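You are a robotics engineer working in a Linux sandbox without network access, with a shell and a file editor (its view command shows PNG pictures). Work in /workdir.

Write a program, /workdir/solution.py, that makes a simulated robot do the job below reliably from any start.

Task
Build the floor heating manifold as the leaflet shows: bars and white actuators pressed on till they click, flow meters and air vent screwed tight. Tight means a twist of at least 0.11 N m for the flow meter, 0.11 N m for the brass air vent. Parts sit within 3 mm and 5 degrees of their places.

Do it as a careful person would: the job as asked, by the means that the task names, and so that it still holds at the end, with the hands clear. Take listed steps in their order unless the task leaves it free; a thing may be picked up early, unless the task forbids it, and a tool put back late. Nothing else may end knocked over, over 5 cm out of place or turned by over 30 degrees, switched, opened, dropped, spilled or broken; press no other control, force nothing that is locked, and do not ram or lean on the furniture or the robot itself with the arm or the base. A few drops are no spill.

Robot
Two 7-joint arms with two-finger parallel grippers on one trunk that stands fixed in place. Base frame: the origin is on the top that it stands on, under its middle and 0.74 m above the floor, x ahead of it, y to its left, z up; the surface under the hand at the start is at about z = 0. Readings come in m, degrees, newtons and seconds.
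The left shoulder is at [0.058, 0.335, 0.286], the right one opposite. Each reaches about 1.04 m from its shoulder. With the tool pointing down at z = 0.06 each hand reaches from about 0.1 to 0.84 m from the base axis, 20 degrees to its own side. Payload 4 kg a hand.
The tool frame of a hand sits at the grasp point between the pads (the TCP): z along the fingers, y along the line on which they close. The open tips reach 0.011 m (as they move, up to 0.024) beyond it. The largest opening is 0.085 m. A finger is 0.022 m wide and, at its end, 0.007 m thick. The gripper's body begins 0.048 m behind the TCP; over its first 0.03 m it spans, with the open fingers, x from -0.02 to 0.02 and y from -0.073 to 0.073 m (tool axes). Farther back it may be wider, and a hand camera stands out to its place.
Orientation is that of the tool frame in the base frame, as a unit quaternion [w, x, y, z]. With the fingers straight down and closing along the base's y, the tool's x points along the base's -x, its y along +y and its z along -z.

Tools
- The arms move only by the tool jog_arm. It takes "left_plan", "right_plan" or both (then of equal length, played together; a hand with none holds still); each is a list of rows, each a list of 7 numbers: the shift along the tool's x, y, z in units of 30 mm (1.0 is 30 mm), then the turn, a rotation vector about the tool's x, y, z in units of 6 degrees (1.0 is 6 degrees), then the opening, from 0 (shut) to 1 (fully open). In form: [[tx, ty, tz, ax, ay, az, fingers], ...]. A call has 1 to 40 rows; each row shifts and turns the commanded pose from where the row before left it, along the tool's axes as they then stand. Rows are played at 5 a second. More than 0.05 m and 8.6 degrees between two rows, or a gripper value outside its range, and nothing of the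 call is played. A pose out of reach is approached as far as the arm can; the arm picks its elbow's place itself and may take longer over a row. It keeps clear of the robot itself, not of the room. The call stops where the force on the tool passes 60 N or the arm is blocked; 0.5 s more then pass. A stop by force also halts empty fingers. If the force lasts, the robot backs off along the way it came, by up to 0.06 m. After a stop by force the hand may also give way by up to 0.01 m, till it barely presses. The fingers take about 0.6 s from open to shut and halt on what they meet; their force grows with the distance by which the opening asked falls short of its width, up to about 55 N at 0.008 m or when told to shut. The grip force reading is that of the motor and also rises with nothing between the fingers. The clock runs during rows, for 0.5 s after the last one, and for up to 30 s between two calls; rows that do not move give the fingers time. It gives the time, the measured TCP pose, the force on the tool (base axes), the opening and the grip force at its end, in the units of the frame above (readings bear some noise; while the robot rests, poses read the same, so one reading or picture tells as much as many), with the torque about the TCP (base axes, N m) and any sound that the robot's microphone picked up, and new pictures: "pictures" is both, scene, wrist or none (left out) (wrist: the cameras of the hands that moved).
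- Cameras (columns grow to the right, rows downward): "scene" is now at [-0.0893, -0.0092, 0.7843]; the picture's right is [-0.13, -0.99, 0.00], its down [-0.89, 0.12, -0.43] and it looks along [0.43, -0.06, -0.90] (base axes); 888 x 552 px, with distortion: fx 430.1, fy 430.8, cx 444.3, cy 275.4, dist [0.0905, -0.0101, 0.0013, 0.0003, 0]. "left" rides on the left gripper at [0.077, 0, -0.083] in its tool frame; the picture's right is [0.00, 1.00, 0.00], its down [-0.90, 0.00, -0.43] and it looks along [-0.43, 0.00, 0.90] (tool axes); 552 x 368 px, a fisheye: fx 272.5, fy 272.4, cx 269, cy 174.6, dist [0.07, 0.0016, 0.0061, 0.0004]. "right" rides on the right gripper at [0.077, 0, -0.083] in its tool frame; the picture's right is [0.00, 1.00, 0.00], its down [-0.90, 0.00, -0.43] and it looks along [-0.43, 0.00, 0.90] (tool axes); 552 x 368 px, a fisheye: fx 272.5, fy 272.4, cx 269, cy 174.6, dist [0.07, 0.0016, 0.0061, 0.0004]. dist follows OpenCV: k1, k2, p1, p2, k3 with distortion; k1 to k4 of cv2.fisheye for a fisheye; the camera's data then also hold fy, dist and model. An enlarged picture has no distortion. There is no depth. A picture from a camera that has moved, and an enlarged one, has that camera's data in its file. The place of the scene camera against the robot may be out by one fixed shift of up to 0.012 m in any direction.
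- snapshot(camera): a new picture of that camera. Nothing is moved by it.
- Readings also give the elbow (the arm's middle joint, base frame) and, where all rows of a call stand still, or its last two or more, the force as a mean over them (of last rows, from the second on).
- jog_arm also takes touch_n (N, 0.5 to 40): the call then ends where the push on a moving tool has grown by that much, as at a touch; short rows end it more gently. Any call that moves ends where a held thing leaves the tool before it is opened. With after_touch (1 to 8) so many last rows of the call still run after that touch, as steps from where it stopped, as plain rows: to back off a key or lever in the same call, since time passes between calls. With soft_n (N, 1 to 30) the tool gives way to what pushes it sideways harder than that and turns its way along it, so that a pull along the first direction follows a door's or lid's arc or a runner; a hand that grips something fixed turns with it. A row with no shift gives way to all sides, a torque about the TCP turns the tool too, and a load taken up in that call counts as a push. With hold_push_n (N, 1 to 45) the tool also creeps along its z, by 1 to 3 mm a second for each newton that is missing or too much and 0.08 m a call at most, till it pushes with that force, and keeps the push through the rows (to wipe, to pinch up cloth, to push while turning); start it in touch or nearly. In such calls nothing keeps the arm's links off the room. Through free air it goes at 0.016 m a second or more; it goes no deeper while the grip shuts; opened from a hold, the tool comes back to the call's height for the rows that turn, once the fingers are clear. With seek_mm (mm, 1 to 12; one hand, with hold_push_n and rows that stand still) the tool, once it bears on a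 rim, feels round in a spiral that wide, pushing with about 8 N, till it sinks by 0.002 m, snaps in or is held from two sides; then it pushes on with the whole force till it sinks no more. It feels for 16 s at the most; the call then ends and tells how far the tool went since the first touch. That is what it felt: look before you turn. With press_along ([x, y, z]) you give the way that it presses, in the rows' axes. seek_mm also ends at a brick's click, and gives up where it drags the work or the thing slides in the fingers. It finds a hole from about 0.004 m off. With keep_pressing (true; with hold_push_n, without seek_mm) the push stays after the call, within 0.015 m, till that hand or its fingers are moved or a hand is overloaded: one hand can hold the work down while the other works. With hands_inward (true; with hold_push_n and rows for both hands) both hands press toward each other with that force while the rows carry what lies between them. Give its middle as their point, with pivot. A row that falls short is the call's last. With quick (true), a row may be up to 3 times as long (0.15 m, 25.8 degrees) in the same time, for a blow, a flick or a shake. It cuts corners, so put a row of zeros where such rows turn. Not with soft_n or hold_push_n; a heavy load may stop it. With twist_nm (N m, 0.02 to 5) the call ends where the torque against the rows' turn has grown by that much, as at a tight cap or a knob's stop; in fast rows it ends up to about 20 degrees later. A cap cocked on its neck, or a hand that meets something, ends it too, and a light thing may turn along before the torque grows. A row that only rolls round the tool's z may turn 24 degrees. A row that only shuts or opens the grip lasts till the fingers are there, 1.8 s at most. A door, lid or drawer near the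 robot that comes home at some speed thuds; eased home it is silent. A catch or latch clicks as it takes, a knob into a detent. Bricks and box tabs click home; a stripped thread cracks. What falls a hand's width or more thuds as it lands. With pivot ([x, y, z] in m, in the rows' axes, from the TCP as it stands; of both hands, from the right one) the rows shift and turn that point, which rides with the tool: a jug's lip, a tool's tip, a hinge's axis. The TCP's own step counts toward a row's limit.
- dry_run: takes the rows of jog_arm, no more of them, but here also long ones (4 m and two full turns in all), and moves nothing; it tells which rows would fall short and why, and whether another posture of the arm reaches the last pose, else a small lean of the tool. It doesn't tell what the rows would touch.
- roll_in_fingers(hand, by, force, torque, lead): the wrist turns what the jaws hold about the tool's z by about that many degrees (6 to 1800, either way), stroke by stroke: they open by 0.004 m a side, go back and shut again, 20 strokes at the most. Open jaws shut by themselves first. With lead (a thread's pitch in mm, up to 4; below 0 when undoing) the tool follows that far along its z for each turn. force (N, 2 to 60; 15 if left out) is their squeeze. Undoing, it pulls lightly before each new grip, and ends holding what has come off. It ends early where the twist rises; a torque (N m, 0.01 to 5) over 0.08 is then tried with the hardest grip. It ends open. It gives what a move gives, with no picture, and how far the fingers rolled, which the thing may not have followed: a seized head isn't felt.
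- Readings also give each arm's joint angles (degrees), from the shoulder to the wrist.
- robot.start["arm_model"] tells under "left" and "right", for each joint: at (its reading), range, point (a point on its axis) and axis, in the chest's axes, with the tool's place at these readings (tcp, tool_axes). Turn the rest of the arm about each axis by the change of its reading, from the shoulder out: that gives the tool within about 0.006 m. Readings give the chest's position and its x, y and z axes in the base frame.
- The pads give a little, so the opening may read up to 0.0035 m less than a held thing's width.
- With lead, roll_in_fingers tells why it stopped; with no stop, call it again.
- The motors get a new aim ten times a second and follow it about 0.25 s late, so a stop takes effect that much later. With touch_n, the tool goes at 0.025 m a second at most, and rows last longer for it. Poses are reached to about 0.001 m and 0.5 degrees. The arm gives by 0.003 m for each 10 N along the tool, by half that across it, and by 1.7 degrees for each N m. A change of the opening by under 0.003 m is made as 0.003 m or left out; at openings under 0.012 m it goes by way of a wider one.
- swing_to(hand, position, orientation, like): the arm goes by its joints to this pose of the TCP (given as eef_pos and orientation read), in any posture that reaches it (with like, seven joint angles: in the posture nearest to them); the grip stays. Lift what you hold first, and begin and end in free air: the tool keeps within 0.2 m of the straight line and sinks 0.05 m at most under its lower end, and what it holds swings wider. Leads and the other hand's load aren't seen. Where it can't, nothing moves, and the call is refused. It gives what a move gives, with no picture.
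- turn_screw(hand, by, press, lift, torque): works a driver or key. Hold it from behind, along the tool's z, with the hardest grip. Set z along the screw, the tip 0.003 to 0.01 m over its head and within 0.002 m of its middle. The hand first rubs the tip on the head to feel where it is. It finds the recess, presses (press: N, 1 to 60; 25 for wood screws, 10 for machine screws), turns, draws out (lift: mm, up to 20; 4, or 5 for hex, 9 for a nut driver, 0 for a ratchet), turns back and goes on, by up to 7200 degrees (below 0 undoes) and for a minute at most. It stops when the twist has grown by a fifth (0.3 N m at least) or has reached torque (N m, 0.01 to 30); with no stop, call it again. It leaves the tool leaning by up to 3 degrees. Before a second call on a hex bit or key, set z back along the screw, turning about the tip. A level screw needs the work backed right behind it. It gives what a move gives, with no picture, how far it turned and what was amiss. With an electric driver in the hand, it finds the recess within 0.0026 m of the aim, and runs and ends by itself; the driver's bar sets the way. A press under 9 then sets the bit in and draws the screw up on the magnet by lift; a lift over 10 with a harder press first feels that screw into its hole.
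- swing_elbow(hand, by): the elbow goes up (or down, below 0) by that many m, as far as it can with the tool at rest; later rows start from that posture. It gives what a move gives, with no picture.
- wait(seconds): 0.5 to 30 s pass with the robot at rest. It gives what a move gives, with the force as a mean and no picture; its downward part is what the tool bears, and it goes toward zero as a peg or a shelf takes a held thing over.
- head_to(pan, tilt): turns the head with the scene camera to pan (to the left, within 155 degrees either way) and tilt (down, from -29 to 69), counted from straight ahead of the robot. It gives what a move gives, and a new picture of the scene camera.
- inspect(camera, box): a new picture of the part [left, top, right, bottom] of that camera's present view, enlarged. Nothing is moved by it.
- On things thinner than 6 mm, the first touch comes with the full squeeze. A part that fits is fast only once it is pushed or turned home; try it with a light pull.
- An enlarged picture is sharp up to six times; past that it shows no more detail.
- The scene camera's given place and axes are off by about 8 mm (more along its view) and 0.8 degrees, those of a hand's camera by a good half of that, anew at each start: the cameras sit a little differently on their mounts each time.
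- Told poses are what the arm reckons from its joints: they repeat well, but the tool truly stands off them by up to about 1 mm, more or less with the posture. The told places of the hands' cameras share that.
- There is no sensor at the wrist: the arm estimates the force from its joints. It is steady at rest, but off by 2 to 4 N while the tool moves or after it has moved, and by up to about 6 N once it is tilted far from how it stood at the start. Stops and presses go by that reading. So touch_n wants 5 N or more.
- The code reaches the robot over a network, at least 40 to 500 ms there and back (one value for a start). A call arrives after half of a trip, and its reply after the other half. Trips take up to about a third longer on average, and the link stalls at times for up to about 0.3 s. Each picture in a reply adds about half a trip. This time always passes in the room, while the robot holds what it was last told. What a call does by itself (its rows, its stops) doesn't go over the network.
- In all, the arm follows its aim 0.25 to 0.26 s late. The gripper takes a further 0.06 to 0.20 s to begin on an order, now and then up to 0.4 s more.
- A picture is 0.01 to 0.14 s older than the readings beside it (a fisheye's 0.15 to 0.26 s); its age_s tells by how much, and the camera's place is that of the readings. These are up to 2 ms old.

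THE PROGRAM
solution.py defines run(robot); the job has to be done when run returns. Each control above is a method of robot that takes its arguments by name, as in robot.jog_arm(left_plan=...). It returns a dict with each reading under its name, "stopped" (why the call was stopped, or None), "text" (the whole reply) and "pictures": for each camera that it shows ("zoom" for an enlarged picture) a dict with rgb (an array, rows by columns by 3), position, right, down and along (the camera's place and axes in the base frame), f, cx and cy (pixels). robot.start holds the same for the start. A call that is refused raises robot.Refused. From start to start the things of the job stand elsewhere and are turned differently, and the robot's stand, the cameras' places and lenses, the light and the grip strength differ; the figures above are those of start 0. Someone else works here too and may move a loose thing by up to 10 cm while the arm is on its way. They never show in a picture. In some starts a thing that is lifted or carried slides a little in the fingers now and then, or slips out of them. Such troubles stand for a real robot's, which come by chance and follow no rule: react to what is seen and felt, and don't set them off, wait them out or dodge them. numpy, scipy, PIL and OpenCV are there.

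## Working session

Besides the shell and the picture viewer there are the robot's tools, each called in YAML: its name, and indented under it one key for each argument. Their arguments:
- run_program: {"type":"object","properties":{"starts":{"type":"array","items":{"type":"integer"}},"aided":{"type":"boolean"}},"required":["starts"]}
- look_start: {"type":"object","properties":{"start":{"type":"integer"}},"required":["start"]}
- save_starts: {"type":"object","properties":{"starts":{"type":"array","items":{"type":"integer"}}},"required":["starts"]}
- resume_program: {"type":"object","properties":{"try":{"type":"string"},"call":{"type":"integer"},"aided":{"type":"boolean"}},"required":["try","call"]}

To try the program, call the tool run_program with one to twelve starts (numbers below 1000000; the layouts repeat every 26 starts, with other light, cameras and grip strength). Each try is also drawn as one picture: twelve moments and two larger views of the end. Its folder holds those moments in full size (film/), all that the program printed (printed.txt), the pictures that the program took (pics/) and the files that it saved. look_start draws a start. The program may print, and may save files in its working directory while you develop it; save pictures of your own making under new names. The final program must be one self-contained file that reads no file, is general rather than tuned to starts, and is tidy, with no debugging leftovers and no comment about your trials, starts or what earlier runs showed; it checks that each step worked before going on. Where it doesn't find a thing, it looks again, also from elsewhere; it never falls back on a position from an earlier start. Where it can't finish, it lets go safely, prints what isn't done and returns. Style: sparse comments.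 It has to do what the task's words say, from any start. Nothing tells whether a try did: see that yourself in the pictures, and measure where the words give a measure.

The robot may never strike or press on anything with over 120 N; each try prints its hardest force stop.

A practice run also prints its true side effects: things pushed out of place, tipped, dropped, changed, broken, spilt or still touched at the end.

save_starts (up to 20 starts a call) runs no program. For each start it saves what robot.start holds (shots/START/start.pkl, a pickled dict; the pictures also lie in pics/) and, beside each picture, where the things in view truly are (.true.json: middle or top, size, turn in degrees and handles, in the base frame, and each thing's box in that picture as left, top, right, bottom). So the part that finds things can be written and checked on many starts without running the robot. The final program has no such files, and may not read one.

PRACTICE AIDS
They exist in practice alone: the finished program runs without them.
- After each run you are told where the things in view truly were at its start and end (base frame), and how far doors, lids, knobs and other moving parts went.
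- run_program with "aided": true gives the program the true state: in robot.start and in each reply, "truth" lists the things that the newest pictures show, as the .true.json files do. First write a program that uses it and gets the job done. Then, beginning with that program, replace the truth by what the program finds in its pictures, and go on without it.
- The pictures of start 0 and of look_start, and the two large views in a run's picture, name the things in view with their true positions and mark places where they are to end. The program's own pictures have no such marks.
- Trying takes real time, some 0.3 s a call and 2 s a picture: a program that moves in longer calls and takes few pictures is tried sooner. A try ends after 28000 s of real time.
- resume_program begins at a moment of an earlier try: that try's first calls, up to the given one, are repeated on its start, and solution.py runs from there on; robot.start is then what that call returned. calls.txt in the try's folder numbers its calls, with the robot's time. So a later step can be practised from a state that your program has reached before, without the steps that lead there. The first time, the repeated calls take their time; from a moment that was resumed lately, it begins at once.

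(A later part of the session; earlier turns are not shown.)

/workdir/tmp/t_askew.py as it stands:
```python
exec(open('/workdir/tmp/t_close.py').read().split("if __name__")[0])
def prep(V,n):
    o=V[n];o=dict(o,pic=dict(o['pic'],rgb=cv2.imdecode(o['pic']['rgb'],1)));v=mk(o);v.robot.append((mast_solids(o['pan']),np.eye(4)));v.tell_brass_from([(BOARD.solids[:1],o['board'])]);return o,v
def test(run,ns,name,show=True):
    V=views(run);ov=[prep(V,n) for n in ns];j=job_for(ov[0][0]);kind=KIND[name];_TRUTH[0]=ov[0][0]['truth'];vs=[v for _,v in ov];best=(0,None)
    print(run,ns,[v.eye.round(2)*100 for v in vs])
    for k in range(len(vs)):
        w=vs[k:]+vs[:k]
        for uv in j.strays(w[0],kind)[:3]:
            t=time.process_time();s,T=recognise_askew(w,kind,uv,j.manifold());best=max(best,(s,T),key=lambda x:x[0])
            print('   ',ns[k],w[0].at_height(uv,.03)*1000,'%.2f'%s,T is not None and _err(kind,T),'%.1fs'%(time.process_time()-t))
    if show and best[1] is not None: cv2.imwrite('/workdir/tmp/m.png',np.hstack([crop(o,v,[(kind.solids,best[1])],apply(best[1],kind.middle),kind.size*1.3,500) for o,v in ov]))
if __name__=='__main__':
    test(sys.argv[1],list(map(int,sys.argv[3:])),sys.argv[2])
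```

```bash
cd /workdir && cat dev/p6_robot.py; cat dev/p1_geom.py
```

```text
# ---------------------------------------------------------------- the robot

class Trouble(Exception):
    """A step did not work out; the job may try it again."""


class Dropped(Trouble):
    def __init__(self, kind, place):
        super().__init__(f'the {kind.name} slipped out of the fingers')
        self.kind, self.place = kind, place


class Link:
    """Passes calls to the robot, keeps its latest readings and notes when a click is heard."""

    def __init__(self, robot):
        self.robot, self.state, self.clicked = robot, dict(robot.start), False

    def call(self, name, **args):
        try:
            reply = getattr(self.robot, name)(**args)
        except self.robot.Refused as refusal:
            raise Trouble(f'{name} was refused: {refusal}') from None
        self.state.update(reply)
        heard = str(reply.get('heard'))
        self.clicked = 'snap' in heard or self.clicked and 'pop' not in heard
        return reply


def between(A, B, step, degrees=7):
    """Evenly spaced poses from A (left out) to B."""
    distance, swing = gap(A, B)
    n = int(max(distance / step, swing / degrees)) + 1
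    spin = rotvec(A[:3, :3].T @ B[:3, :3])
    return [pose(A[:3, 3] + u * (B[:3, 3] - A[:3, 3]), A[:3, :3] @ rotation(u * spin)) for u in np.arange(1, n + 1) / n]


class Hand:
    """One arm with its gripper and its camera. kind and held tell what it holds and where, in the tool's frame;
    trail lists the places that lead back out of a tight spot."""

    def __init__(self, link, side):
        self.link, self.side, self.sign = link, side, 1 if side == 'left' else -1
        self.arm = Arm(link.state['arm_model'][side], pose(link.state['chest position']))
        self.lens = View(link.state['pictures'][side])
        self.mount, self.correction = inverse(self.T) @ self.lens.T, np.eye(4)
        self.opening, self.kind, self.held, self.grip, self.home, self.trail = 0.085, None, None, 0, None, []

    def reading(self, name):
        return np.array(self.link.state[f'{self.side}_{name}'], float)

    @property
    def T(self):
        return pose(self.reading('eef_pos'), Rotation.from_quat(np.roll(self.reading('orientation'), -1)).as_matrix())

    @property
    def q(self):
        return self.reading('joint angles')

    @property
    def width(self):
        return float(np.clip(self.reading('grip_width'), 0, 0.085))

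    def load(self):
        return [(self.kind.solids, self.T @ self.held)] if self.kind else []

    def bodies(self, q=None):
        return [arm_body(self.arm, self.q if q is None else q), hand_body(self.T if q is None else self.arm.fk(q), self.width)]

    def effort(self, Q):
        """The cost of going to these postures, which is higher with a load."""
        return np.abs(Q - self.q).max(1, initial=0) / (80 if self.kind else 300)

    def check_load(self):
        if self.kind and self.opening == 0 and self.width < min(self.grip - 3 * MM, self.kind.top_width - 4 * MM):
            kind, self.kind = self.kind, None
            raise Dropped(kind, apply(self.T @ self.held, kind.middle))

    def play(self, poses, **options):
        """Leads the tool through the poses, a row for each, and gives the last reply."""
        poses, reply = [self.T, *poses], {}
        steps = [inverse(A) @ B for A, B in zip(poses, poses[1:])]
        rows = [[*(S[:3, 3] / 0.03).round(6).tolist(), *(np.degrees(rotvec(S)) / 6).round(6).tolist(), self.opening / 0.085]
                for S in steps]
        while rows and not reply.get('stopped'):
            reply, rows = self.link.call('jog_arm', **{f'{self.side}_plan': rows[:40]}, **options), rows[40:]
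        self.check_load()
        return reply

    def line(self, goal, step=0.02):
        for _ in range(3):
            stopped = self.play(between(self.T, goal, step))['stopped']
            if stopped or gap(self.T, goal)[0] < 1.8 * MM:
                break
        if stopped or gap(self.T, goal)[0] > 5 * MM:
            raise Trouble(f'the {self.side} hand did not get through: {stopped or "out of reach"}')

    def touch(self, goal, force):
        """Goes slowly towards the goal, and tells whether it met something on the way."""
        return bool(self.play(between(self.T, goal, 3 * MM), touch_n=force)['stopped'])

    def hold(self, force, **options):
        """Presses straight down with that force."""
        rows = [[0] * 6 + [self.opening / 0.085]] * 10
        return self.link.call('jog_arm', **{f'{self.side}_plan': rows}, hold_push_n=force, press_along=(-self.T[2, :3]).tolist(), **options)

    def fingers(self, opening):
        self.opening = float(np.clip(opening, 0, 0.085))
        self.play([self.T])

    def take(self, kind, held, width):
        self.fingers(0)
        if not width - 5 * MM < self.width < width + 4 * MM:
            raise Trouble(f'the fingers shut to {self.width / MM:.0f} mm on the {kind.name}')
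        self.kind, self.held, self.grip = kind, held, self.width

    def let_go(self, play):
        self.kind = None
        self.fingers(self.width + play)

    def mark(self, by=0):
        self.trail.append(self.T[:3, 3] + by)

    def back_out(self):
        while self.trail:
            self.line(pose(self.trail.pop(), self.T[:3, :3]))

    def swing_to(self, T, q):
        orientation = np.roll(Rotation.from_matrix(T[:3, :3]).as_quat(), 1)
        return self.link.call('swing_to', hand=self.side, position=T[:3, 3].tolist(), orientation=orientation.tolist(), like=q.tolist())

    def relax(self):
        """Makes the measured pose the commanded one, which pressing leaves deeper and aside."""
        with contextlib.suppress(Trouble):
            self.swing_to(self.T, self.q)

    def swing(self, q, tries=2):
        """Goes to the posture along a straight line of joint angles."""
        for goal in np.linspace(self.q, q, int(np.abs(q - self.q).max() / 70) + 2)[1:]:
            try:
                reply = self.swing_to(self.arm.fk(goal), goal)
            except Trouble:
                if not tries:
                    raise
                self.swing((self.q + goal) / 2, tries - 1)
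                self.swing(goal, tries - 1)
                continue
            self.check_load()
            if reply['stopped']:
                raise Trouble(f'the {self.side} arm was stopped: {reply["stopped"]}')

    def picture(self, target=None, radius=0):
        """The whole view of the hand's camera, or the part round the target, enlarged; placed by the tool's reading."""
        if target is None:
            picture = self.link.call('snapshot', camera=self.side)['pictures'][self.side]
        else:
            camera = self.T @ self.mount @ self.correction
            ring = frame(target - camera[:3, 3], camera[:3, 1])[:, :2].T * radius
            uv = self.lens.project(target + np.vstack([ring, -ring]), camera)
            side = int(np.clip(np.ptp(uv, axis=0).max(), 60, min(self.lens.shape)))
            corner = np.clip(uv.mean(0) - side / 2, 0, np.array(self.lens.shape[::-1]) - side).astype(int)
            picture = self.link.call('inspect', camera=self.side, box=[*corner.tolist(), *(corner + side).tolist()])['pictures']['zoom']
        return dict(picture, position=self.T[:3, 3] - frame(picture['along'], picture['down']) @ inverse(self.mount)[:3, 3])
import contextlib
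import copy
import functools
import itertools

import cv2
import numpy as np
from scipy.spatial.transform import Rotation

MM = 0.001
EX, EY, EZ = np.eye(3)
RANDOM = np.random.default_rng(1)


def unit(v):
    v = np.asarray(v, float)
    return v / np.maximum(np.linalg.norm(v, axis=-1, keepdims=True), 1e-12)


def rotation(vector):
    return cv2.Rodrigues(np.asarray(vector, float))[0]


def turn(axis, degrees):
    return rotation(unit(axis) * np.radians(degrees))


def pose(p=(0, 0, 0), R=None):
    T = np.eye(4)
    T[:3, 3] = p
    if R is not None:
        T[:3, :3] = R
    return T


def turned(axis, degrees):
    return pose(R=turn(axis, degrees))


def inverse(T):
    return pose(-T[:3, :3].T @ T[:3, 3], T[:3, :3].T)


def apply(T, X):
    return np.asarray(X, float) @ T[:3, :3].T + T[:3, 3]


def twist(v):
    return pose(v[:3], rotation(v[3:6]))


def rotvec(R):
    return Rotation.from_matrix(R[:3, :3]).as_rotvec()


def angle(a, b):
    return float(np.degrees(np.arccos(np.clip(unit(a) @ unit(b), -1, 1))))


def frame(z, y):
    z = unit(z)
    x = unit(np.cross(y, z))
    return np.column_stack([x, np.cross(z, x), z])


def gap(A, B):
    return np.linalg.norm(A[:3, 3] - B[:3, 3]), np.degrees(np.linalg.norm(rotvec(A[:3, :3].T @ B[:3, :3])))
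```

```bash
cd /workdir && cat dev/p3_shapes.py
```

```text
# ---------------------------------------------------------------- shapes (sizes in mm)

RED, BLUE, BRASS, WOOD, WHITE, DARK, NONE, STEEL, GREY, GLASS, HOLE, ROBOT = range(12)
SHADE = 16  # added to a colour for a face that differs from its neighbour by its light alone
AXES = {'x': frame(EX, EY), 'y': frame(EY, EZ), 'z': np.eye(3)}


class Box:
    def __init__(self, colour, x, y, z, within=np.eye(4)):
        lo, hi = np.sort(np.array([x, y, z], float) * MM).T
        self.colour, self.T, self.half = colour, within @ pose((lo + hi) / 2), (hi - lo) / 2
        self.size = np.linalg.norm(self.half)

    def hit(self, o, d):
        d = np.where(np.abs(d) < 1e-12, 1e-12, d)
        a, b = (-self.half - o) / d, (self.half - o) / d
        near, far = np.minimum(a, b).max(1), np.maximum(a, b).min(1)
        return np.where((near < far) & (near > 0), near, np.inf)

    def distance(self, X):
        out = np.abs(X) - self.half
        return np.linalg.norm(np.maximum(out, 0), axis=1) + np.minimum(out.max(1), 0)

    def skin(self, step):
        grid = np.meshgrid(*(np.linspace(-1, 1, int(np.ceil(2 * h / step)) + 1) for h in self.half))
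        P = np.stack(grid, -1).reshape(-1, 3)
        return P[np.abs(P).max(1) == 1] * self.half

    def edges(self, eye, step):
        points, tangents = [], []
        for k in range(3):
            n = int(round(2 * self.half[k] / step + 0.2))
            for a, b in itertools.product((-1, 1), repeat=2):
                P = np.empty((n, 3))
                P[:, k], P[:, k - 1], P[:, k - 2] = (2 * np.arange(n) + 1) / max(n, 1) - 1, a, b
                points.append(P * self.half)
                tangents.append(np.tile(np.eye(3)[k], (n, 1)))
        return np.vstack(points), np.vstack(tangents)


class Round:
    """A cylinder, or a cone if it is given two radii."""

    def __init__(self, colour, radius, span, at=(0, 0, 0), axis='z', within=np.eye(4)):
        self.colour = colour
        self.T = within @ pose(np.array(at) * MM, AXES[axis]) @ pose(EZ * np.mean(span) * MM)
        self.ends = np.broadcast_to(radius, 2) * MM
        self.radius, self.half = self.ends.mean(), (span[1] - span[0]) * MM / 2
        self.slope = (self.ends[1] - self.radius) / self.half
        self.size = np.hypot(self.ends.max(), self.half)

    def hit(self, o, d):
        k = self.slope
        r = self.radius + k * o[2]
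        a = d[:, 0] ** 2 + d[:, 1] ** 2 - (k * d[:, 2]) ** 2
        b = o[0] * d[:, 0] + o[1] * d[:, 1] - k * r * d[:, 2]
        disc = b * b - a * (o[0] ** 2 + o[1] ** 2 - r * r)
        t = (-b - np.sqrt(np.maximum(disc, 0))) / np.where(np.abs(a) < 1e-12, 1e-12, a)
        best = np.where((disc > 0) & (t > 0) & (np.abs(o[2] + t * d[:, 2]) <= self.half), t, np.inf)
        for z, r in zip((-self.half, self.half), self.ends):
            t = (z - o[2]) / np.where(np.abs(d[:, 2]) < 1e-12, 1e-12, d[:, 2])
            inside = (o[0] + t * d[:, 0]) ** 2 + (o[1] + t * d[:, 1]) ** 2 < r * r
            best = np.where(inside & (t > 0), np.minimum(t, best), best)
        return best

    def distance(self, X):
        side, end = np.hypot(X[:, 0], X[:, 1]) - self.ends.max(), np.abs(X[:, 2]) - self.half
        return np.hypot(np.maximum(side, 0), np.maximum(end, 0)) + np.minimum(np.maximum(side, end), 0)

    def ring(self, z, step):
        r = self.radius + self.slope * z
        a = np.linspace(0, 2 * np.pi, max(8, int(2 * np.pi * r / step)), endpoint=False)
        return np.column_stack([r * np.cos(a), r * np.sin(a), np.full(len(a), z)])

    def skin(self, step):
        return np.vstack([self.ring(z, step) for z in np.linspace(-self.half, self.half, int(2 * self.half / step) + 2)])

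    def edges(self, eye, step):
        points = [self.ring(z, step) for z in (-self.half, self.half)]
        tangents = [unit(np.cross(EZ, P)) for P in points]
        c = (self.radius + self.slope * eye[2]) / max(np.hypot(eye[0], eye[1]), 1e-9)
        n = max(1, int(round(2 * self.half / step)))
        z = ((2 * np.arange(n)[:, None] + 1) / n - 1) * self.half
        for a in np.arctan2(eye[1], eye[0]) + np.array([-1, 1]) * np.arccos(np.clip(c, -1, 1)):
            out = np.array([np.cos(a), np.sin(a), 0])
            points.append(self.radius * out + z * (self.slope * out + EZ))
            tangents.append(np.tile(unit(self.slope * out + EZ), (n, 1)))
        return np.vstack(points), np.vstack(tangents)


def disc(colour, radius, z):
    return Round(colour, radius, (z - 0.025, z + 0.025))


def skin(solids, step):
    return np.vstack([apply(solid.T, solid.skin(step)) for solid in solids])


def moved(solids, T):
    copies = [copy.copy(solid) for solid in solids]
    for solid in copies:
        solid.T = T @ solid.T
    return copies


def cast(bodies, eye, rays):
    """Distance and colour of what each ray meets first; bodies are pairs of solids and a pose."""
    depth, colour = np.full(len(rays), np.inf), np.full(len(rays), NONE)
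    for solids, T in bodies:
        for solid in solids:
            S = T @ solid.T
            to = S[:3, 3] - eye
            near = np.flatnonzero(to @ to - np.maximum(rays @ to, 0) ** 2 < solid.size ** 2)
            if len(near):
                t = solid.hit(-to @ S[:3, :3], rays[near] @ S[:3, :3])
                first = t < depth[near]
                depth[near[first]], colour[near[first]] = t[first], solid.colour
    return depth, colour


def outline(solids, T, eye, step, others=()):
    """Visible points where the colour changes: their places, the directions across, and the colours on both sides."""
    points, tangents = [], []
    for solid in solids:
        S = T @ solid.T
        P, D = solid.edges(apply(inverse(S), eye), step)
        points.append(apply(S, P))
        tangents.append(D @ S[:3, :3].T)
    P = np.vstack(points)
    across = unit(np.cross(P - eye, np.vstack(tangents)))
    rays = unit(P + np.array([0, 0.25, -0.25])[:, None, None] * MM * across - eye).reshape(-1, 3)
    depth, colour = (a.reshape(3, -1) for a in cast([(solids, T)], eye, rays))
    reach = np.linalg.norm(P - eye, axis=1)
    keep = (depth[0] > reach - 1.2 * MM) & (colour[1] != colour[2]) & (P[:, 2] > 1.5 * MM)
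    if others:
        rays = unit(P + np.array([1.5, -1.5])[:, None, None] * MM * across - eye).reshape(-1, 3)
        keep &= cast(others, eye, rays)[0].reshape(2, -1).min(0) > reach
    return P[keep], across[keep], colour[1:, keep]


class Kind:
    """A sort of thing: its solids, the ways it can rest on a flat top, and where its telling colours sit."""

    def __init__(self, name, solids, rests, spots, area, step, widths=(0, 0), spins=False):
        self.name, self.solids, self.area, self.spins = name, solids, area, spins
        self.step, self.width, self.top_width = np.array([step, *widths]) * MM
        self.skin = skin(solids, max(self.step, 6 * MM))
        self.middle = (self.skin.min(0) + self.skin.max(0)) / 2
        self.size = np.linalg.norm(self.skin - self.middle, axis=1).max()
        self.spots = [(colour, np.array(at) * MM) for colour, at in spots]
        self.rests = [pose(-EZ * apply(T, skin(solids, 4 * MM))[:, 2].min()) @ T for T in rests]


def board_solids():
    solids = [Box(WOOD, (-95, 95), (-150, 150), (0, 12))]
    for y in (-79, 79):
        solids.append(Box(STEEL, (-88, 88), (y - 7, y + 7), (12, 15)))
    for x, colour in ((47, RED), (-47, BLUE)):
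        for y in (-50, 0, 50):
            solids += [Round(BRASS, 14, (12, 30), (x, y, 0)), Round(HOLE, 11.25, (30, 30.05), (x, y, 0))]
        for y in ((-86.3, -71.7), (71.7, 86.3)):
            solids += [Box(colour, (x - 20.3, x + 20.3), y, (15, 33)), Box(colour, (x - 20.3, x - 16), y, (33, 54)),
                       Box(colour, (x + 16, x + 20.3), y, (33, 54))]
    return solids


def bar_kind(name, colour, tops):
    span = (-89, 119)
    solids = [Box(STEEL, span, (-15, 15), (-12, 12)), Box(STEEL, span, (-12, 12), (-15, 15)), *tops,
              *(Round(STEEL, 3, span, (0, y, z), 'x') for y in (-12, 12) for z in (-12, 12)),
              *(Round(BRASS, 10.5, (-29, -15), (x, 0, 0)) for x in (-50, 0, 50)),
              Round(BRASS, 12, (-129, -89), axis='x'), Round(colour, 5.3, (-20, 20), (-109, 0, 26), 'y')]
    rests = [turned(EX, 80), turned(EX, -80), np.eye(4)]
    return Kind(name, solids, rests, [(colour, (-109, 0, 26))], 350, 5, (30, 30))


def small_kind(name, solids, tilt, spot, area, widths):
    return Kind(name, solids, [turned(EY, tilt), np.eye(4)], [spot], area, 2.5, widths, spins=True)


LEAN = turned(EY, 28)
BOARD = Kind('board', board_solids(), [np.eye(4)], [(BLUE, (-47, y, 38)) for y in (-79, 79)], 800, 6)
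LEAFLET = Kind('leaflet', [Box(WHITE, (0, 2), (-210, 210), (3, 300), LEAN), Box(WOOD, (-0.2, 0), (-195, -56), (22, 112), LEAN)],
               [np.eye(4)], [(WOOD, apply(LEAN, [0, -125, 67]))], 7000, 10)
RED_BAR = bar_kind('red bar', RED, [Round(BRASS, 7.6 if x < 100 else 8, (15, 22.4), (x, 0, 0)) for x in (-50, 0, 50, 102)])
BLUE_BAR = bar_kind('blue bar', BLUE, [Round(GREY, 12, (15, 23), (x, 0, 0)) for x in (-50, 0, 50)])
METER = small_kind('flow meter', [disc(HOLE, 8.2, 0.35), Round(BRASS, 11.85, (0.4, 10)), Round(RED, 12.25, (10, 23.7)),
                                  Round(GLASS, 7.95, (23.7, 56.5)), Round(GLASS, (7.95, 6.5), (56.5, 57.9))],
                   97.5, (RED, (0, 0, 17)), 350, (25, 16))
VENT = small_kind('air vent', [disc(BRASS, 8.2, 0.3), disc(BRASS + SHADE, 11.35, 0.37), Round(BRASS, 11.35, (0.4, 10.1)),
                               Round(BRASS + SHADE, (11.35, 14.4), (10.1, 14)), Round(BRASS, 14.4, (14, 40.9)),
                               Round(BRASS + SHADE, 15.25, (40.9, 45.8)), disc(BRASS, 15.25, 45.82), Round(DARK, 4.85, (45.8, 54.7))],
                  88, (BRASS, (0, 0, 25)), 1100, (28.8, 30.8))
ACTUATOR = small_kind('actuator', [disc(DARK, 12.3, 0.3), disc(DARK + SHADE, 18, 0.37), Round(DARK, 18, (0.4, 12.6)),
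                                   Round(GREY, (18, 20), (12.6, 14.6)), Round(WHITE, 20, (14.6, 44.1)),
                                   Round(WHITE + SHADE, (20, 16.1), (44.1, 48.1)), Round(BLUE, 10, (48.1, 52)), disc(BLUE + SHADE, 10, 52.02)],
                      90, (WHITE, (0, 0, 30)), 1200, (40, 40))
PARTS = (RED_BAR, BLUE_BAR, METER, VENT, ACTUATOR)


def tips(width):
    """How far the finger tips reach beyond the TCP at this opening."""
    return np.sqrt(0.05715 ** 2 - (width / 2 - 0.0049) ** 2) - 0.03205


@functools.lru_cache(None)
def hand_solids(width_mm):
    w, tip = width_mm / 2, tips(width_mm * MM) / MM
    solids = [Box(ROBOT, (-20, 20), (-30, 30), (-70, -48)), Box(ROBOT, (-21, 21), (-70, 70), (-98, -70)),
              Round(ROBOT, 38, (-190, -98)), Box(ROBOT, (62, 101), (-15, 15), (-116, -79)),
              Box(ROBOT, (35, 83), (-47, 47), (-163, -137)), Box(ROBOT, (-56, -30), (-22, 22), (-121, -79))]
    for s in (-1, 1):
        solids += [Box(ROBOT, (-11, 11), (s * w, s * (w + 7)), (tip - 38, tip)),
                   Box(ROBOT, (-8, 8), (s * (w + 7), s * (w + 14)), (tip - 40, tip - 5)),
                   Box(ROBOT, (-19, 19), (s * w, s * (w + 14)), (-52, tip - 39)),
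                   Box(ROBOT, (-14, 14), (s * (w + 14), s * (w + 36)), (tip - 60, tip - 41)),
                   Box(ROBOT, (-14, 14), (s * min(w + 25, 50), s * max(w + 36, 68)), (-72, tip - 58))]
    return solids


def limb(a, b, radius):
    return Round(ROBOT, radius, (-0.7 * radius, np.linalg.norm(b - a) / MM + 0.7 * radius), within=pose(a, frame(b - a, [0.3, 1, 0.1])))


def mast_solids(pan):
    spin = turned(EZ, pan)
    return [Round(ROBOT, 48, (0, 90)), Box(ROBOT, (-100, 80), (-32, 32), (85, 115), spin),
            limb(*apply(spin, [[0, 0, 0.11], [-0.11, 0, 0.55]]), 26)]
```

```bash
cd /workdir && cat dev/p4_vision.py
```

```text
# ---------------------------------------------------------------- pictures

def ramp(x, zero, one):
    return np.clip((x - zero) / (one - zero), 0, 1)


def sample(image, uv):
    flat = uv.reshape(len(uv), -1, 2).astype(np.float32)
    values = cv2.remap(image, flat, None, cv2.INTER_LINEAR, borderMode=cv2.BORDER_REPLICATE)
    return values.reshape(*uv.shape[:-1], *image.shape[2:])


class View:
    """One picture with its lens and its pose, and how much each pixel looks like each telling colour."""

    def __init__(self, picture, correction=np.eye(4), robot=()):
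        self.told = pose(picture['position'], frame(picture['along'], picture['down']))
        self.T = self.told @ correction
        self.f = np.array([picture['f'], picture.get('fy', picture['f'])])
        self.centre = np.array([picture['cx'], picture['cy']])
        self.model, self.dist, self.robot = picture.get('model'), picture.get('dist'), list(robot)
        rgb = cv2.GaussianBlur(np.asarray(picture['rgb'], np.float32), (0, 0), 0.7)
        self.shape = rgb.shape[:2]
        few = rgb[::4, ::4].reshape(-1, 3)
        plain = few[(few.min(1) > 0.7 * few.max(1)) & (few.max(1) > 50)]
        self.rgb = rgb / (np.median(plain, 0) if len(plain) else np.full(3, 128, np.float32))
        self.log = np.log(self.rgb + 0.25)
        hue, saturation, value = cv2.split(cv2.cvtColor(self.rgb, cv2.COLOR_RGB2HSV))
        saturation *= value / (value + 0.04)
        grey = ramp(saturation, 0.25, 0.15)
        light = self.rgb.mean(2)
        small = cv2.resize(np.where((grey > 0.5) & (light > 0.5), light, 1), None, fx=1 / 8, fy=1 / 8, interpolation=cv2.INTER_AREA)
        window = 2 * int(min(self.f[0] / 60, 60)) + 1
        around = cv2.medianBlur(np.clip(small * 100, 0, 255).astype(np.uint8), window)
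        light = light / cv2.resize(around.astype(np.float32) / 100, self.shape[::-1])

        def tint(middle, spread, least):
            return ramp(np.abs((hue - middle + 180) % 360 - 180), spread + 8, spread) * ramp(saturation, least - 0.15, least)

        yellow = tint(42, 14, 0.38)
        self.colours = np.stack([tint(358, 10, 0.5), tint(218, 18, 0.45), yellow, yellow, grey * ramp(light, 1.06, 1.22),
                                 ramp(saturation, 0.45, 0.3) * ramp(light, 0.85, 0.6), 0 * grey])
        self.golden = hue / 4.5 + saturation / 0.17

    @property
    def eye(self):
        return self.T[:3, 3]

    def bend(self, x):
        r2 = (x * x).sum(-1, keepdims=True)
        if self.model == 'fisheye':
            r = np.sqrt(r2) + 1e-12
            t = np.arctan(r)
            return x / r * t * np.polyval([*self.dist[::-1], 1], t * t)
        if self.model:
            k1, k2, p1, p2, k3 = self.dist
            a, b, r2 = x[..., :1], x[..., 1:], np.minimum(r2, 3)
            skew = np.concatenate([2 * p1 * a * b + p2 * (r2 + 2 * a * a), p1 * (r2 + 2 * b * b) + 2 * p2 * a * b], -1)
            return x * np.polyval([k3, k2, k1, 1], r2) + skew
        return x

    def project(self, X, T=None):
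        c = apply(inverse(self.T if T is None else T), X)
        return self.bend(c[..., :2] / np.maximum(c[..., 2:], 1e-3)) * self.f + self.centre

    def rays(self, uv):
        seen = (np.asarray(uv, float) - self.centre) / self.f
        x = seen.copy()
        for _ in range(25 if self.model else 0):
            x += seen - self.bend(x)
        return unit(np.concatenate([x, np.ones_like(x[..., :1])], -1) @ self.T[:3, :3].T)

    def at_height(self, uv, z):
        rays = self.rays(uv)
        return self.eye + rays * (z - self.eye[2]) / np.minimum(rays[..., 2:], -1e-3)

    def shows(self, uv, margin=2):
        return (uv > margin).all(-1) & (uv < np.array(self.shape[::-1]) - margin - 1).all(-1)

    def pixel(self, point):
        """The width of a pixel at that point, in m."""
        return np.linalg.norm(point - self.eye) / self.f[0]

    def normals(self, P, across):
        uv = self.project(P)
        along = unit(self.project(P + 1e-4 * np.cross(across, unit(P - self.eye))) - uv)
        normal = along[:, ::-1] * [1, -1]
        return uv, normal * np.sign(((self.project(P + 1e-4 * across) - uv) * normal).sum(1, keepdims=True))

    def cover(self, bodies, grow):
        mask = np.zeros(self.shape, np.uint8)
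        for solids, T in bodies:
            for solid in solids:
                S = T @ solid.T
                P = solid.skin(max(solid.size / 4, 5 * MM))
                P = apply(S, P + grow * np.sign(P))
                P = P[unit(P - self.eye) @ self.T[:3, 2] > 0.3]
                if len(P) > 2:
                    cv2.fillConvexPoly(mask, cv2.convexHull(np.round(self.project(P)).astype(np.int32)), 1)
        return mask > 0

    def tell_brass_from(self, wood):
        """Over these bodies, only what is more golden than their wood counts as brass."""
        mask = self.cover(wood, 3 * MM) & (self.colours[WOOD] > 0)
        if mask.any():
            self.colours[BRASS][mask] *= ramp(self.golden[mask] - np.percentile(self.golden[mask], 30), 0.7, 1.3)

    def contrast(self, uv, normal, sides, depth):
        """For each outline point: how well the colours on its two sides match, and its telling colours."""
        first, second = np.minimum(sides % SHADE, NONE)
        like = np.where(first == WOOD, BRASS, first) == np.where(second == WOOD, BRASS, second)
        H, W = self.shape
        step = (normal * depth).reshape(len(uv), *[1] * (uv.ndim - 2), 2)
        a, b = (np.clip(np.round(uv + s * step), 0, [W - 1, H - 1]).astype(int) for s in (1, -1))
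        a, b = (p[..., 1] * W + p[..., 0] for p in (a, b))
        maps = self.colours.reshape(len(self.colours), -1)
        first, second = (c.reshape(len(uv), *[1] * (uv.ndim - 2)) for c in (first, second))
        match = np.stack([maps[first, a] - maps[first, b], maps[second, b] - maps[second, a]])
        return match, np.where(like, NONE, np.stack([first.ravel(), second.ravel()]))

    def slope(self, uv, normal, width):
        step = (normal * width).reshape(len(uv), *[1] * (uv.ndim - 2), 2)
        return np.linalg.norm(sample(self.log, uv + step) - sample(self.log, uv - step), axis=-1)


def judge(view, P, across, sides, shifts, depth):
    """How well the picture bears out an outline at each of the shifts (pixels), from 0 to 1."""
    uv, normal = view.normals(P, across)
    seen = view.shows(uv + shifts.mean(0)) & (sides[0] % SHADE != sides[1] % SHADE)
    if seen.sum() < 12:
        return np.zeros(len(shifts))
    uv, normal = uv[seen, None] + shifts, normal[seen]
    depth = max(1.0, depth / view.pixel(P.mean(0)))
    match, colours = view.contrast(uv, normal, sides[:, seen], depth)
    edge = view.slope(uv, normal, depth) - 0.5 * view.slope(uv, normal[:, ::-1] * [1, -1], depth)
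    score, weight = 6 * ramp(edge, 0.03, 0.2).mean(0), 6
    for colour in range(NONE):
        mine = colours == colour
        if mine.any():
            share = min(np.sqrt(mine.sum()), 5) * (0.5 if colour == DARK else 1)
            score, weight = score + share * match[mine].mean(0), weight + share
    return score / weight * min(1, seen.mean() + 0.3)


def search(views, kind, poses, offsets, depth, others=(), colour=None, best=3):
    """The best few of the poses, each tried at all the offsets."""
    found = []
    for T in poses:
        middle, scores = apply(T, kind.middle), np.zeros(len(offsets))
        for view in views:
            marks = outline(kind.solids, T, view.eye, kind.step * 1.5, others)
            if len(marks[0]) > 12 and (colour is None or (marks[2] % SHADE == colour).any()):
                scores += judge(view, *marks, view.project(middle + offsets) - view.project(middle), depth)
        found.append((scores.max(), pose(offsets[scores.argmax()]) @ T))
    found.sort(key=lambda item: -item[0])
    picks = []
    for score, T in found:
        if len(picks) < best and all(apart(kind, T, other) > 0.3 * kind.size for _, other in picks):
            picks.append((score, T))
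    return picks


def apart(kind, A, B):
    """How far the thing's points lie apart at two poses; a round part may spin about its axis."""
    P = np.array([[0, 0, 0], 2 * kind.middle * EZ]) if kind.spins else kind.skin[::9]
    return np.linalg.norm(apply(A, P) - apply(B, P), axis=1).max()


def find_edges(view, kind, T, reach, others):
    P, across, sides = outline(kind.solids, T, view.eye, kind.step * 0.6, [*view.robot, *others])
    uv, normal = view.normals(P, across)
    seen = view.shows(uv, 4)
    if not seen.any():
        return P[seen], uv[seen], normal[seen]
    P, uv, normal, sides = P[seen], uv[seen], normal[seen], sides[:, seen]
    pixel = view.pixel(P.mean(0))
    reach, width = max(reach / pixel, 1.5), max(0.7, reach / pixel / 12)
    offsets = np.linspace(-reach, reach, 2 * int(2 * reach / width) + 1)
    line = uv[:, None] + offsets[:, None] * normal[:, None]
    along = 2 * width * normal[:, None, ::-1] * [1, -1]
    slope = sum(view.slope(line + k * along, normal, width) for k in (-1, 0, 1)) / 3
    match, _ = view.contrast(line, normal, sides, max(1.5, MM / pixel))
    peak = (slope[:, 1:-1] >= slope[:, :-2]) & (slope[:, 1:-1] > slope[:, 2:]) & (slope[:, 1:-1] > 0.025)
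    merit = np.sqrt(slope) * np.exp(1.2 * match.sum(0) - (offsets / reach) ** 2)
    rows, k = np.arange(len(P)), (merit[:, 1:-1] * peak).argmax(1) + 1
    a, b, c = (slope[rows, k + i] for i in (-1, 0, 1))
    offset = offsets[k] + (offsets[1] - offsets[0]) * (c - a) / np.maximum(2 * (2 * b - a - c), 1e-9)
    good = peak.any(1)
    return P[good], (uv + offset[:, None] * normal)[good], normal[good]


def fit(views, kind, T, freedom, reaches, others=(), axes=np.eye(3), lens=np.zeros(6)):
    """Moves the thing till its outline lies on the edges in the views. freedom and lens give the likely size (mm, degrees)
    of the corrections to its pose and to the camera's. The views' poses are corrected in place."""
    spread = np.concatenate([freedom, lens]) * np.tile(np.repeat([MM, np.radians(1)], 3), 2)
    free = np.flatnonzero(spread)
    centre, cameras, x = pose(apply(T, kind.middle), axes), [view.T for view in views], np.zeros(12)

    def placed(x):
        return centre @ twist(x[:6]) @ inverse(centre) @ T

    for reach in reaches:
        rows, weights, limits = [], [], []
        for view, camera in zip(views, cameras):
            P, uv, normal = find_edges(view, kind, placed(x), reach * MM, others)
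            if len(P) < 6:
                continue
            own, pixel = apply(inverse(placed(x)), P), view.pixel(P.mean(0))
            trials = [x, *(x + 0.01 * spread * np.eye(12)[free])]
            misses = np.array([((view.project(apply(placed(y), own), camera @ twist(y[6:])) - uv) * normal).sum(1) for y in trials])
            noise = max(0.25 * MM / pixel, 0.4)
            rows.append(np.vstack([misses[0], (misses[1:] - misses[0]) / 0.01]).T / noise)
            weights.append(np.full(len(P), min(1, 40 / len(P))))
            limits.append(np.full(len(P), max(1, reach * MM / pixel / noise / 4)))
        if not rows:
            break
        rows, weights, limits = np.vstack(rows), np.concatenate(weights), np.concatenate(limits)
        miss, J, step = rows[:, 0], rows[:, 1:], np.zeros(len(free))
        for _ in range(6):
            w = weights / (limits ** 2 + (miss + J @ step) ** 2)
            step = -np.linalg.solve(J.T @ (w[:, None] * J) + np.eye(len(free)), J.T @ (w * miss) + x[free] / spread[free])
        x[free] += step * spread[free]
        for view, camera in zip(views, cameras):
            view.T = camera @ twist(x[6:])
    return placed(x)


def rate(view, kind, T, others=()):
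    """How well the view bears out the thing at this pose, and the share of its outline that can be seen."""
    marks = outline(kind.solids, T, view.eye, kind.step * 0.6, [*view.robot, *others])
    whole = len(outline(kind.solids, T, view.eye, kind.step * 0.6)[0])
    if len(marks[0]) < 12:
        return 0.0, 0.0
    return judge(view, *marks, np.zeros((1, 2)), 1.6 * MM)[0], view.shows(view.project(marks[0])).sum() / whole


def blobs(view, colour, height, area, hidden):
    """Patches of that colour and about that area (mm squared) over the table, the likeliest first."""
    mask = ((view.colours[colour] > 0.5) & ~hidden).astype(np.uint8)
    _, _, stats, middles = cv2.connectedComponentsWithStats(cv2.morphologyEx(mask, cv2.MORPH_CLOSE, np.ones((3, 3))))
    points = view.at_height(middles, height)
    size = stats[:, 4] * (np.linalg.norm(points - view.eye, axis=1) / view.f[0] / MM) ** 2 / area
    keep = (size > 0.2) & (size < 3) & (np.abs(points[:, 0] - 0.3) < 0.42) & (np.abs(points[:, 1]) < 0.85)
    keep[0] = False
    return middles[keep][np.argsort(np.abs(np.log(size[keep])))]


def grid(reach, step, a=EX, b=EY):
    k = np.arange(-reach, reach + step / 2, step) * MM
    return (k[:, None, None] * a + k[None, :, None] * b).reshape(-1, 3)


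def recognise(view, kind, colour, spot, uv, level=0.0):
    """The best resting pose of that kind with its telling spot at that pixel, and its score."""
    slack = max(2.5 * MM, kind.size / 25)
    poses = []
    for rest in kind.rests:
        upright = kind.spins and rest[2, 2] > 0.9
        for yaw in [0] if upright else np.linspace(0, 360, int(2.2 * kind.size / slack) + 1, endpoint=False):
            T = pose(EZ * level) @ turned(EZ, yaw) @ rest
            at = apply(T, spot)
            poses.append(pose(view.at_height(uv, at[2]) - at) @ T)
    best = 0.0, None
    for score, T in search([view], kind, poses, grid(3 * slack / MM, slack / MM), slack, colour=colour):
        if score > 0.15:
            T = fit([view], kind, T, [10, 10, 0, 0, 0, 10], slack / MM * np.array([2.5, 2, 1.2, 0.7]))
            best = max(best, (rate(view, kind, T)[0], T), key=lambda item: item[0])
    return best


def attitudes(kind):
    if kind.spins:
        return [turned(EZ, yaw) @ turned(EY, tilt) for tilt in range(7, 180, 15)
                for yaw in np.linspace(0, 360, int(24 * np.sin(np.radians(tilt))) + 1, endpoint=False)]
    return [turned(EZ, yaw) @ turned(EY, pitch) @ turned(EX, roll)
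            for yaw in range(0, 360, 6) for pitch in (-15, 0, 15) for roll in range(-160, 161, 40)]


def recognise_askew(views, kind, uv, others):
    """The best pose of that kind, at any tilt and height, with its telling spot at that pixel of the first view, and its score."""
    first, slack, (colour, spot) = views[0], max(2.5 * MM, kind.size / 25), kind.spots[0]
    poses = [pose(first.at_height(uv, 0.045)) @ R @ pose(-spot) for R in attitudes(kind)]
    best = 0.0, None
    for _, T in search([first], kind, poses, grid(4 * slack / MM, slack / MM), slack, colour=colour, best=5):
        middle = apply(T, kind.middle)
        ray = unit(middle - first.eye)
        pivot = pose(middle, frame(ray, np.cross(ray, T[:3, 2 * kind.spins])))
        pitched = [pivot @ turned(EY, pitch) @ inverse(pivot) @ T for pitch in range(-30, 31, 5)]
        for _, start in search(views[1:], kind, pitched, np.arange(-60, 41, 2)[:, None] * MM * ray, slack, others, best=2):
            found = fit(views, kind, start, np.full(6, 10), slack / MM * np.array([3, 2.5, 2, 1.5, 1, 0.7, 0.4]), others)
            scores, shares = np.transpose([rate(view, kind, found, others) for view in views])
            best = max(best, (scores @ shares / max(shares.sum(), 1.5), found), key=lambda item: item[0])
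    return best


def left_edge(view):
    """The y of the table's left edge, the nearest long line that runs straight ahead; None if there is none."""
    x, y = np.meshgrid(np.arange(-0.05, 0.68, 0.005), np.arange(0.33, 0.85, 0.002))
    hidden = view.cover(view.robot, 8 * MM)
    steps = []
    for slant in np.radians([-1.5, -0.75, 0, 0.75, 1.5]):
        uv = view.project(np.stack([x, y + slant * (x - 0.3), 0 * x], -1))
        seen = view.shows(uv) & (sample(hidden.astype(np.float32), uv) == 0)
        colour, seen = sample(view.log, uv), seen[6:] & seen[:-6]
        change = colour[6:] - colour[:-6]
        change = np.concatenate([change[..., 1:2], 3 * (change[..., :1] - change[..., 2:])], -1)
        steps.append([np.linalg.norm(np.median(row[ok], 0)) if ok.sum() > 40 else 0 for row, ok in zip(change, seen)])
    steps = np.max(steps, 0)
    if steps.max() < 0.04:
        return None
    first = np.argmax(steps > max(0.04, 0.4 * steps.max()))
    return y[3 + first + steps[first:first + 8].argmax(), 0]
```

```bash
cd /workdir && cat tmp/state.py; cat dev/stress.py; cat dev/hook.py; cat tmp/ed.py
```

```text
exec(open("/workdir/tmp/t_askew.py").read().rsplit("if __name__",1)[0])
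def raw(cls,name):
    f=getattr(cls,name)
    for c in f.__closure__ or ():
        if getattr(c.cell_contents,'__name__','')==name: return c.cell_contents
    return f
def state(run,n,before=()):
    "a Job as it stood at view n, with the loose parts observed in the views before and n"
    rec,V=pickle.load(open(f'/workdir/runs/{run}/rec.pkl','rb'));V={o['n']:o for o in V}
    class R: start=unpack(rec[0][2]);Refused=Refused
    j=Job(R);o=V[n];j.board,j.leaflet,j.edge,j.fitted=o['board'],o['leaflet'],o['board'][1,3]+.6,STEPS[:o['fitted']]
    j.edge=float(re.search(r'edge ([\d.]+)',open(f'/workdir/runs/{run}/log.txt').read())[1])
    scene=[k for k in V if V[k]['by']=='set_up'][-1]
    for h in j.hands: h.home=V[scene]['hands'][h.side]['q']
    for _,_,r in rec[:n+1]:
        if not isinstance(r,str): j.link.state.update(r)
    for k in (*before,n): _TRUTH[0]=V[k]['truth'];raw(Bench,'observe')(j,prep(V,k)[1])
    return j,V
import re
def why(j,thing):
    kind=thing.kind;bodies=[*j.obstacles(thing),*(foot_body(h.arm) for h in j.hands)]
    for f in handy_grasps,spare_grasps:
        t=time.time();ch=f(kind,thing.T,bodies);print(' ',f.__name__,len(ch),'with table only',len(f(kind,thing.T,[])))
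        for hand in j.hands:
            for op in {c[2] for c in ch}:
                some=[c for c in ch if c[2]==op];goals=np.array([c[0] for c in some]);m=j.mover(hand,op,thing,j.aside(hand));v=from_above(goals)
                print('    ',hand.side,round(op*1000),'n',len(some),'goal gap',np.sort(hand_gap(goals,op,m.bodies))[::-1][:3]*1000,'via gap',np.sort(m.tool_gap(shifted(goals,v[:,0])))[::-1][:3]*1000,'postures',len(hand.arm.postures(goals)[0]),'ways',len(m.ways_in(goals,np.zeros(len(goals)),v)[0]))
CASES=[('020_start25',390,(41,),VENT),('020_start12',478,(),ACTUATOR),('020_start20',112,(),RED_BAR),('020_start10',835,(),ACTUATOR)]
if __name__=='__main__':
  for run_,n,before,kind in CASES:
    j,V=state(run_,n);th=[t for t in j.loose if t.kind is kind and t.close][0];print(run_,th.middle*1000,th.T[:3,2 if kind.spins else 0]*10,'leaflet',j.leaflet[:3,3]*1000,[(t.kind.name,t.middle*1000) for t in j.loose]);why(j,th)


# ---- dev: lets parts fall on the board on purpose, to exercise the recovery
_set_on, _FELL, _DICE = Job.set_on, set(), []
def _falling(self, hand, seat):
    if not _DICE: _DICE.append(np.random.default_rng(int(abs(self.board[1, 3]) * 1e7)))
    dice = _DICE[0]
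    if len(self.fitted) not in _FELL:
        _FELL.add(len(self.fitted))
        if dice.random() < 0.6:
            seats, ways = self.ways_to_seat(hand, hand.kind, hand.held, seat)
            self.park(self.other(hand))
            self.at_seat, self.rolled, self.tight, self.link.clicked = True, 0, False, False
            self.travel(hand, ways)
            for _ in range(20):
                goal = shifted(hand.T, [*dice.uniform(-0.06, 0.06, 2), 0])
                m = self.mover(hand)
                if m.tool_gap(np.array(between(hand.T, goal, 0.01))).min() > 0.008 and m.follow(hand.q[None], [goal[None]])[1][0]: break
            else: goal = hand.T
            hand.line(goal)
            kind, place = hand.kind, apply(hand.T @ hand.held, hand.kind.middle)
            hand.let_go(0.012); hand.play([hand.T] * 5); hand.fingers(0)
            print(f'DROPPED ON PURPOSE {kind.name} at', (place - self.board[:3, 3]) * 1000)
            raise Dropped(kind, place)
    return _set_on(self, hand, seat)
Job.set_on = _falling
_persist = Job.persist
Job.persist = lambda self, name, step, tries: _persist(self, name, step, min(tries, 3))


# ---- dev hook
import pickle, time, traceback, os, sys
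np.set_printoptions(suppress=True, precision=1, linewidth=220)
_NAMES = {'red manifold bar': RED_BAR, 'blue manifold bar': BLUE_BAR, 'flow meter': METER, 'valve actuator': ACTUATOR, 'brass air vent': VENT}
_REC, _TRUTH, _JOB = [], [[]], []
def _pack(r):
    r = dict(r)
    if r.get('pictures'):
        r['pictures'] = {c: {**p, 'rgb': cv2.imencode('.png', np.asarray(p['rgb']), [cv2.IMWRITE_PNG_COMPRESSION, 1])[1]} for c, p in r['pictures'].items()}
    return r
class _Spy:
    def __init__(s, robot):
        s.robot, s.start, s.Refused = robot, robot.start, robot.Refused
        _REC.append(('start', {}, _pack(robot.start)))
    def __getattr__(s, name):
        def f(**k):
            try: r = getattr(s.robot, name)(**k)
            except s.Refused as e:
                _REC.append((name, k, str(e))); print(f'      [{len(_REC)-1}] refused', name, str(e)[:100]); raise
            _REC.append((name, k, _pack(r)))
            if r.get('pictures') and 'truth' in r: _TRUTH[0] = r['truth']
            odd = [l[:170] for l in r.get('text', '').split('\n') if l.startswith(('stopped', 'heard', 'fingers rolled')) or 'leant' in l or 'out of reach' in l or 'left the' in l]
            if odd: print(f'      [{len(_REC)-1}]', name, *odd)
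            return r
        return f
def _err(kind, T):
    m = apply(T, kind.middle if kind.spins else [-.005, 0, .001])
    c = [t for t in _TRUTH[0] if _NAMES.get(t['name']) is kind]
    if not c: return ''
    t = min(c, key=lambda t: np.linalg.norm(t['centre'] - m))
    return f"err {(m - t['centre']) * 1000} tilt {angle(T[:3, 2], EZ):.1f}/{t['tilt']}"
def _wrap(cls, name, after):
    f = getattr(cls, name)
    def g(self, *a, **k):
        t = time.process_time()
        try: r = f(self, *a, **k)
        except Trouble as e:
            print(f'  [{len(_REC)-1}] {name} FAILED {e}'); raise
        text = after(self, r, *a, **k)
        if text is not None: print(f"  [{len(_REC)-1}] {self.link.state.get('time_s', 0):.0f}s cpu {time.process_time()-t:.1f} {name} {text}")
        return r
    setattr(cls, name, g)
def _held(h): return f'{h.side} w {h.width*1000:.1f} p {h.held[:3,3]*1000} axis {np.degrees(h.held[:3,2] if h.kind.spins else h.held[:3,0])}' if h.kind else 'empty'
_wrap(Bench, 'observe', lambda s, r, v: ''.join(f"\n        {t.kind.name} {t.score:.2f} {'close' if t.close else ''} {t.middle*1000} {_err(t.kind, t.T)}" for t in s.loose if v.pixel(np.array([.3,0,0])) > 1.5*MM and v.eye[2] > .7 or np.linalg.norm(t.middle[:2] - v.at_height(np.array(v.shape[::-1])/2, 0)[:2]) < .15))
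_wrap(Bench, 'survey_room', lambda s, r, v: f'edge {s.edge} board {None if s.board is None else s.board[:3,3]*1000} leaflet {None if s.leaflet is None else s.leaflet[:3,3]*1000}')
_wrap(Bench, 'calibrate', lambda s, r, h, d: f'{h.side} {h.correction[:3,3]*1000} {np.degrees(rotvec(h.correction))*10}/10 board {s.board[:3,3]*1000} {np.degrees(rotvec(s.board))[2]:.2f}')
_wrap(Bench, 'set_up', lambda s, r: f'scene {s.scene_correction[:3,3]*1000} {np.degrees(rotvec(s.scene_correction))}')
_wrap(Bench, 'travel', lambda s, r, h, w: f'{h.side} {h.T[:3,3]*1000} z {h.T[:3,2]*10} q {h.q.round()} cost {w[0][0]:.2f} n {len(w)}' if os.path.exists('/workdir/dev/verbose') else None)
_wrap(Job, 'approach', lambda s, r, h, t, g, v: f'{t.kind.name} {_err(t.kind, t.T)} F {h.reading("wrist_force")}')
_wrap(Job, 'grip', lambda s, r, *a: _held(r))
_wrap(Job, 'check_held', lambda s, r, h, more=(): f'{_held(h)} score {rate(r, h.kind, h.T @ h.held)[0]:.2f} {_err(h.kind, h.T @ h.held)}')
_wrap(Job, 'hand_over', lambda s, r, h: r and f'{_held(r)} at {r.T[:3,3]*1000}')
_wrap(Job, 'put_down', lambda s, r, h: f'{h.T[:3,3]*1000}')
_wrap(Job, 'refit_board', lambda s, r, *a: f'{(r[:3,3]-s.board[:3,3])*1000}')
_wrap(Job, 'set_on', lambda s, r, h, seat: f'{h.side} over seat {((h.T @ h.held)[:3,3]-r[:3,3])*1000} F {h.reading("wrist_force")} q {h.q.round()}')
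_wrap(Job, 'press', lambda s, r, h: f'z {(h.T @ h.held)[2,3]*1000:.1f}')
_wrap(Job, 'start_thread', lambda s, r, h, t: f'{(h.T[:3,3]-t[:3,3])*1000} q {h.q.round()}')
_wrap(Job, 'tighten', lambda s, r, h, k: f'{h.T[:3,3]*1000} q {h.q.round()}')
_wrap(Job, 'on_seat', lambda s, r, kind, seat: 'NONE' if r is None else f'score {r.score:.2f} lift {(r.T - s.board @ seat)[2,3]*1000:.1f} {_err(kind, r.T)}')
_wrap(Job, 'build', lambda s, r: f'======== {s.fitted[-1][0].name} DONE rolled {s.rolled}')
_OUT, _view = [], Bench.view
def _noted(s, hand=None, target=None, radius=0):
    v = _view(s, hand, target, radius); r = _REC[-1][2]
    _OUT.append(dict(n=len(_REC)-1, by=sys._getframe(1).f_code.co_name, side=hand and hand.side, pic=list(r['pictures'].values())[0], T=v.T.copy(), truth=r.get('truth'), board=s.board, leaflet=s.leaflet, fitted=len(s.fitted), pan=s.link.state['head pan, tilt'][0],
       hands={h.side: dict(T=h.T, q=h.q, width=h.width, kind=h.kind and h.kind.name, held=h.held, mount=h.mount, correction=h.correction) for h in s.hands}))
    return v
Bench.view = _noted
_run, _print, _LOG = run, print, []
def run(robot):
    global print
    t = time.time()
    if type(robot).__name__ != 'Replay':
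        def print(*a):
            line = ' '.join(map(str, a)); _LOG.append(line)
            if not line.startswith(' '): _print(f'[{len(_REC)-1}]', line)
    try: _run(_Spy(robot))
    except Exception:
        print(traceback.format_exc())
    finally:
        print(f'calls {len(_REC)-1} cpu {time.process_time():.0f} wall {time.time()-t:.0f}')
        if type(robot).__name__ != 'Replay':
            open('log.txt', 'w').write('\n'.join(_LOG)); pickle.dump((_REC, _OUT), open('rec.pkl', 'wb'))
_wrap(Bench, 'examine', lambda s, r, kind, p: f'{kind.name} at {p*1000} ' + ('NONE' if r is None else f'score {r.score:.2f} {(r.middle - s.board[:3,3])*1000} {_err(kind, r.T)}'))
def sub(f,a,b,n=1):
    f='/workdir/dev/'+f+('' if f.endswith('.py') else '.py');s=open(f).read();assert s.count(a)>=1,(f,a);s=s.replace(a,b) if n==0 else s.replace(a,b,n);open(f,'w').write(s)
def between(f,a,b,new):
    "replace from the start of a up to (not including) b"
    f='/workdir/dev/'+f+('' if f.endswith('.py') else '.py');s=open(f).read();i=s.index(a);j=s.index(b,i) if b else len(s);open(f,'w').write(s[:i]+new+s[j:])
```

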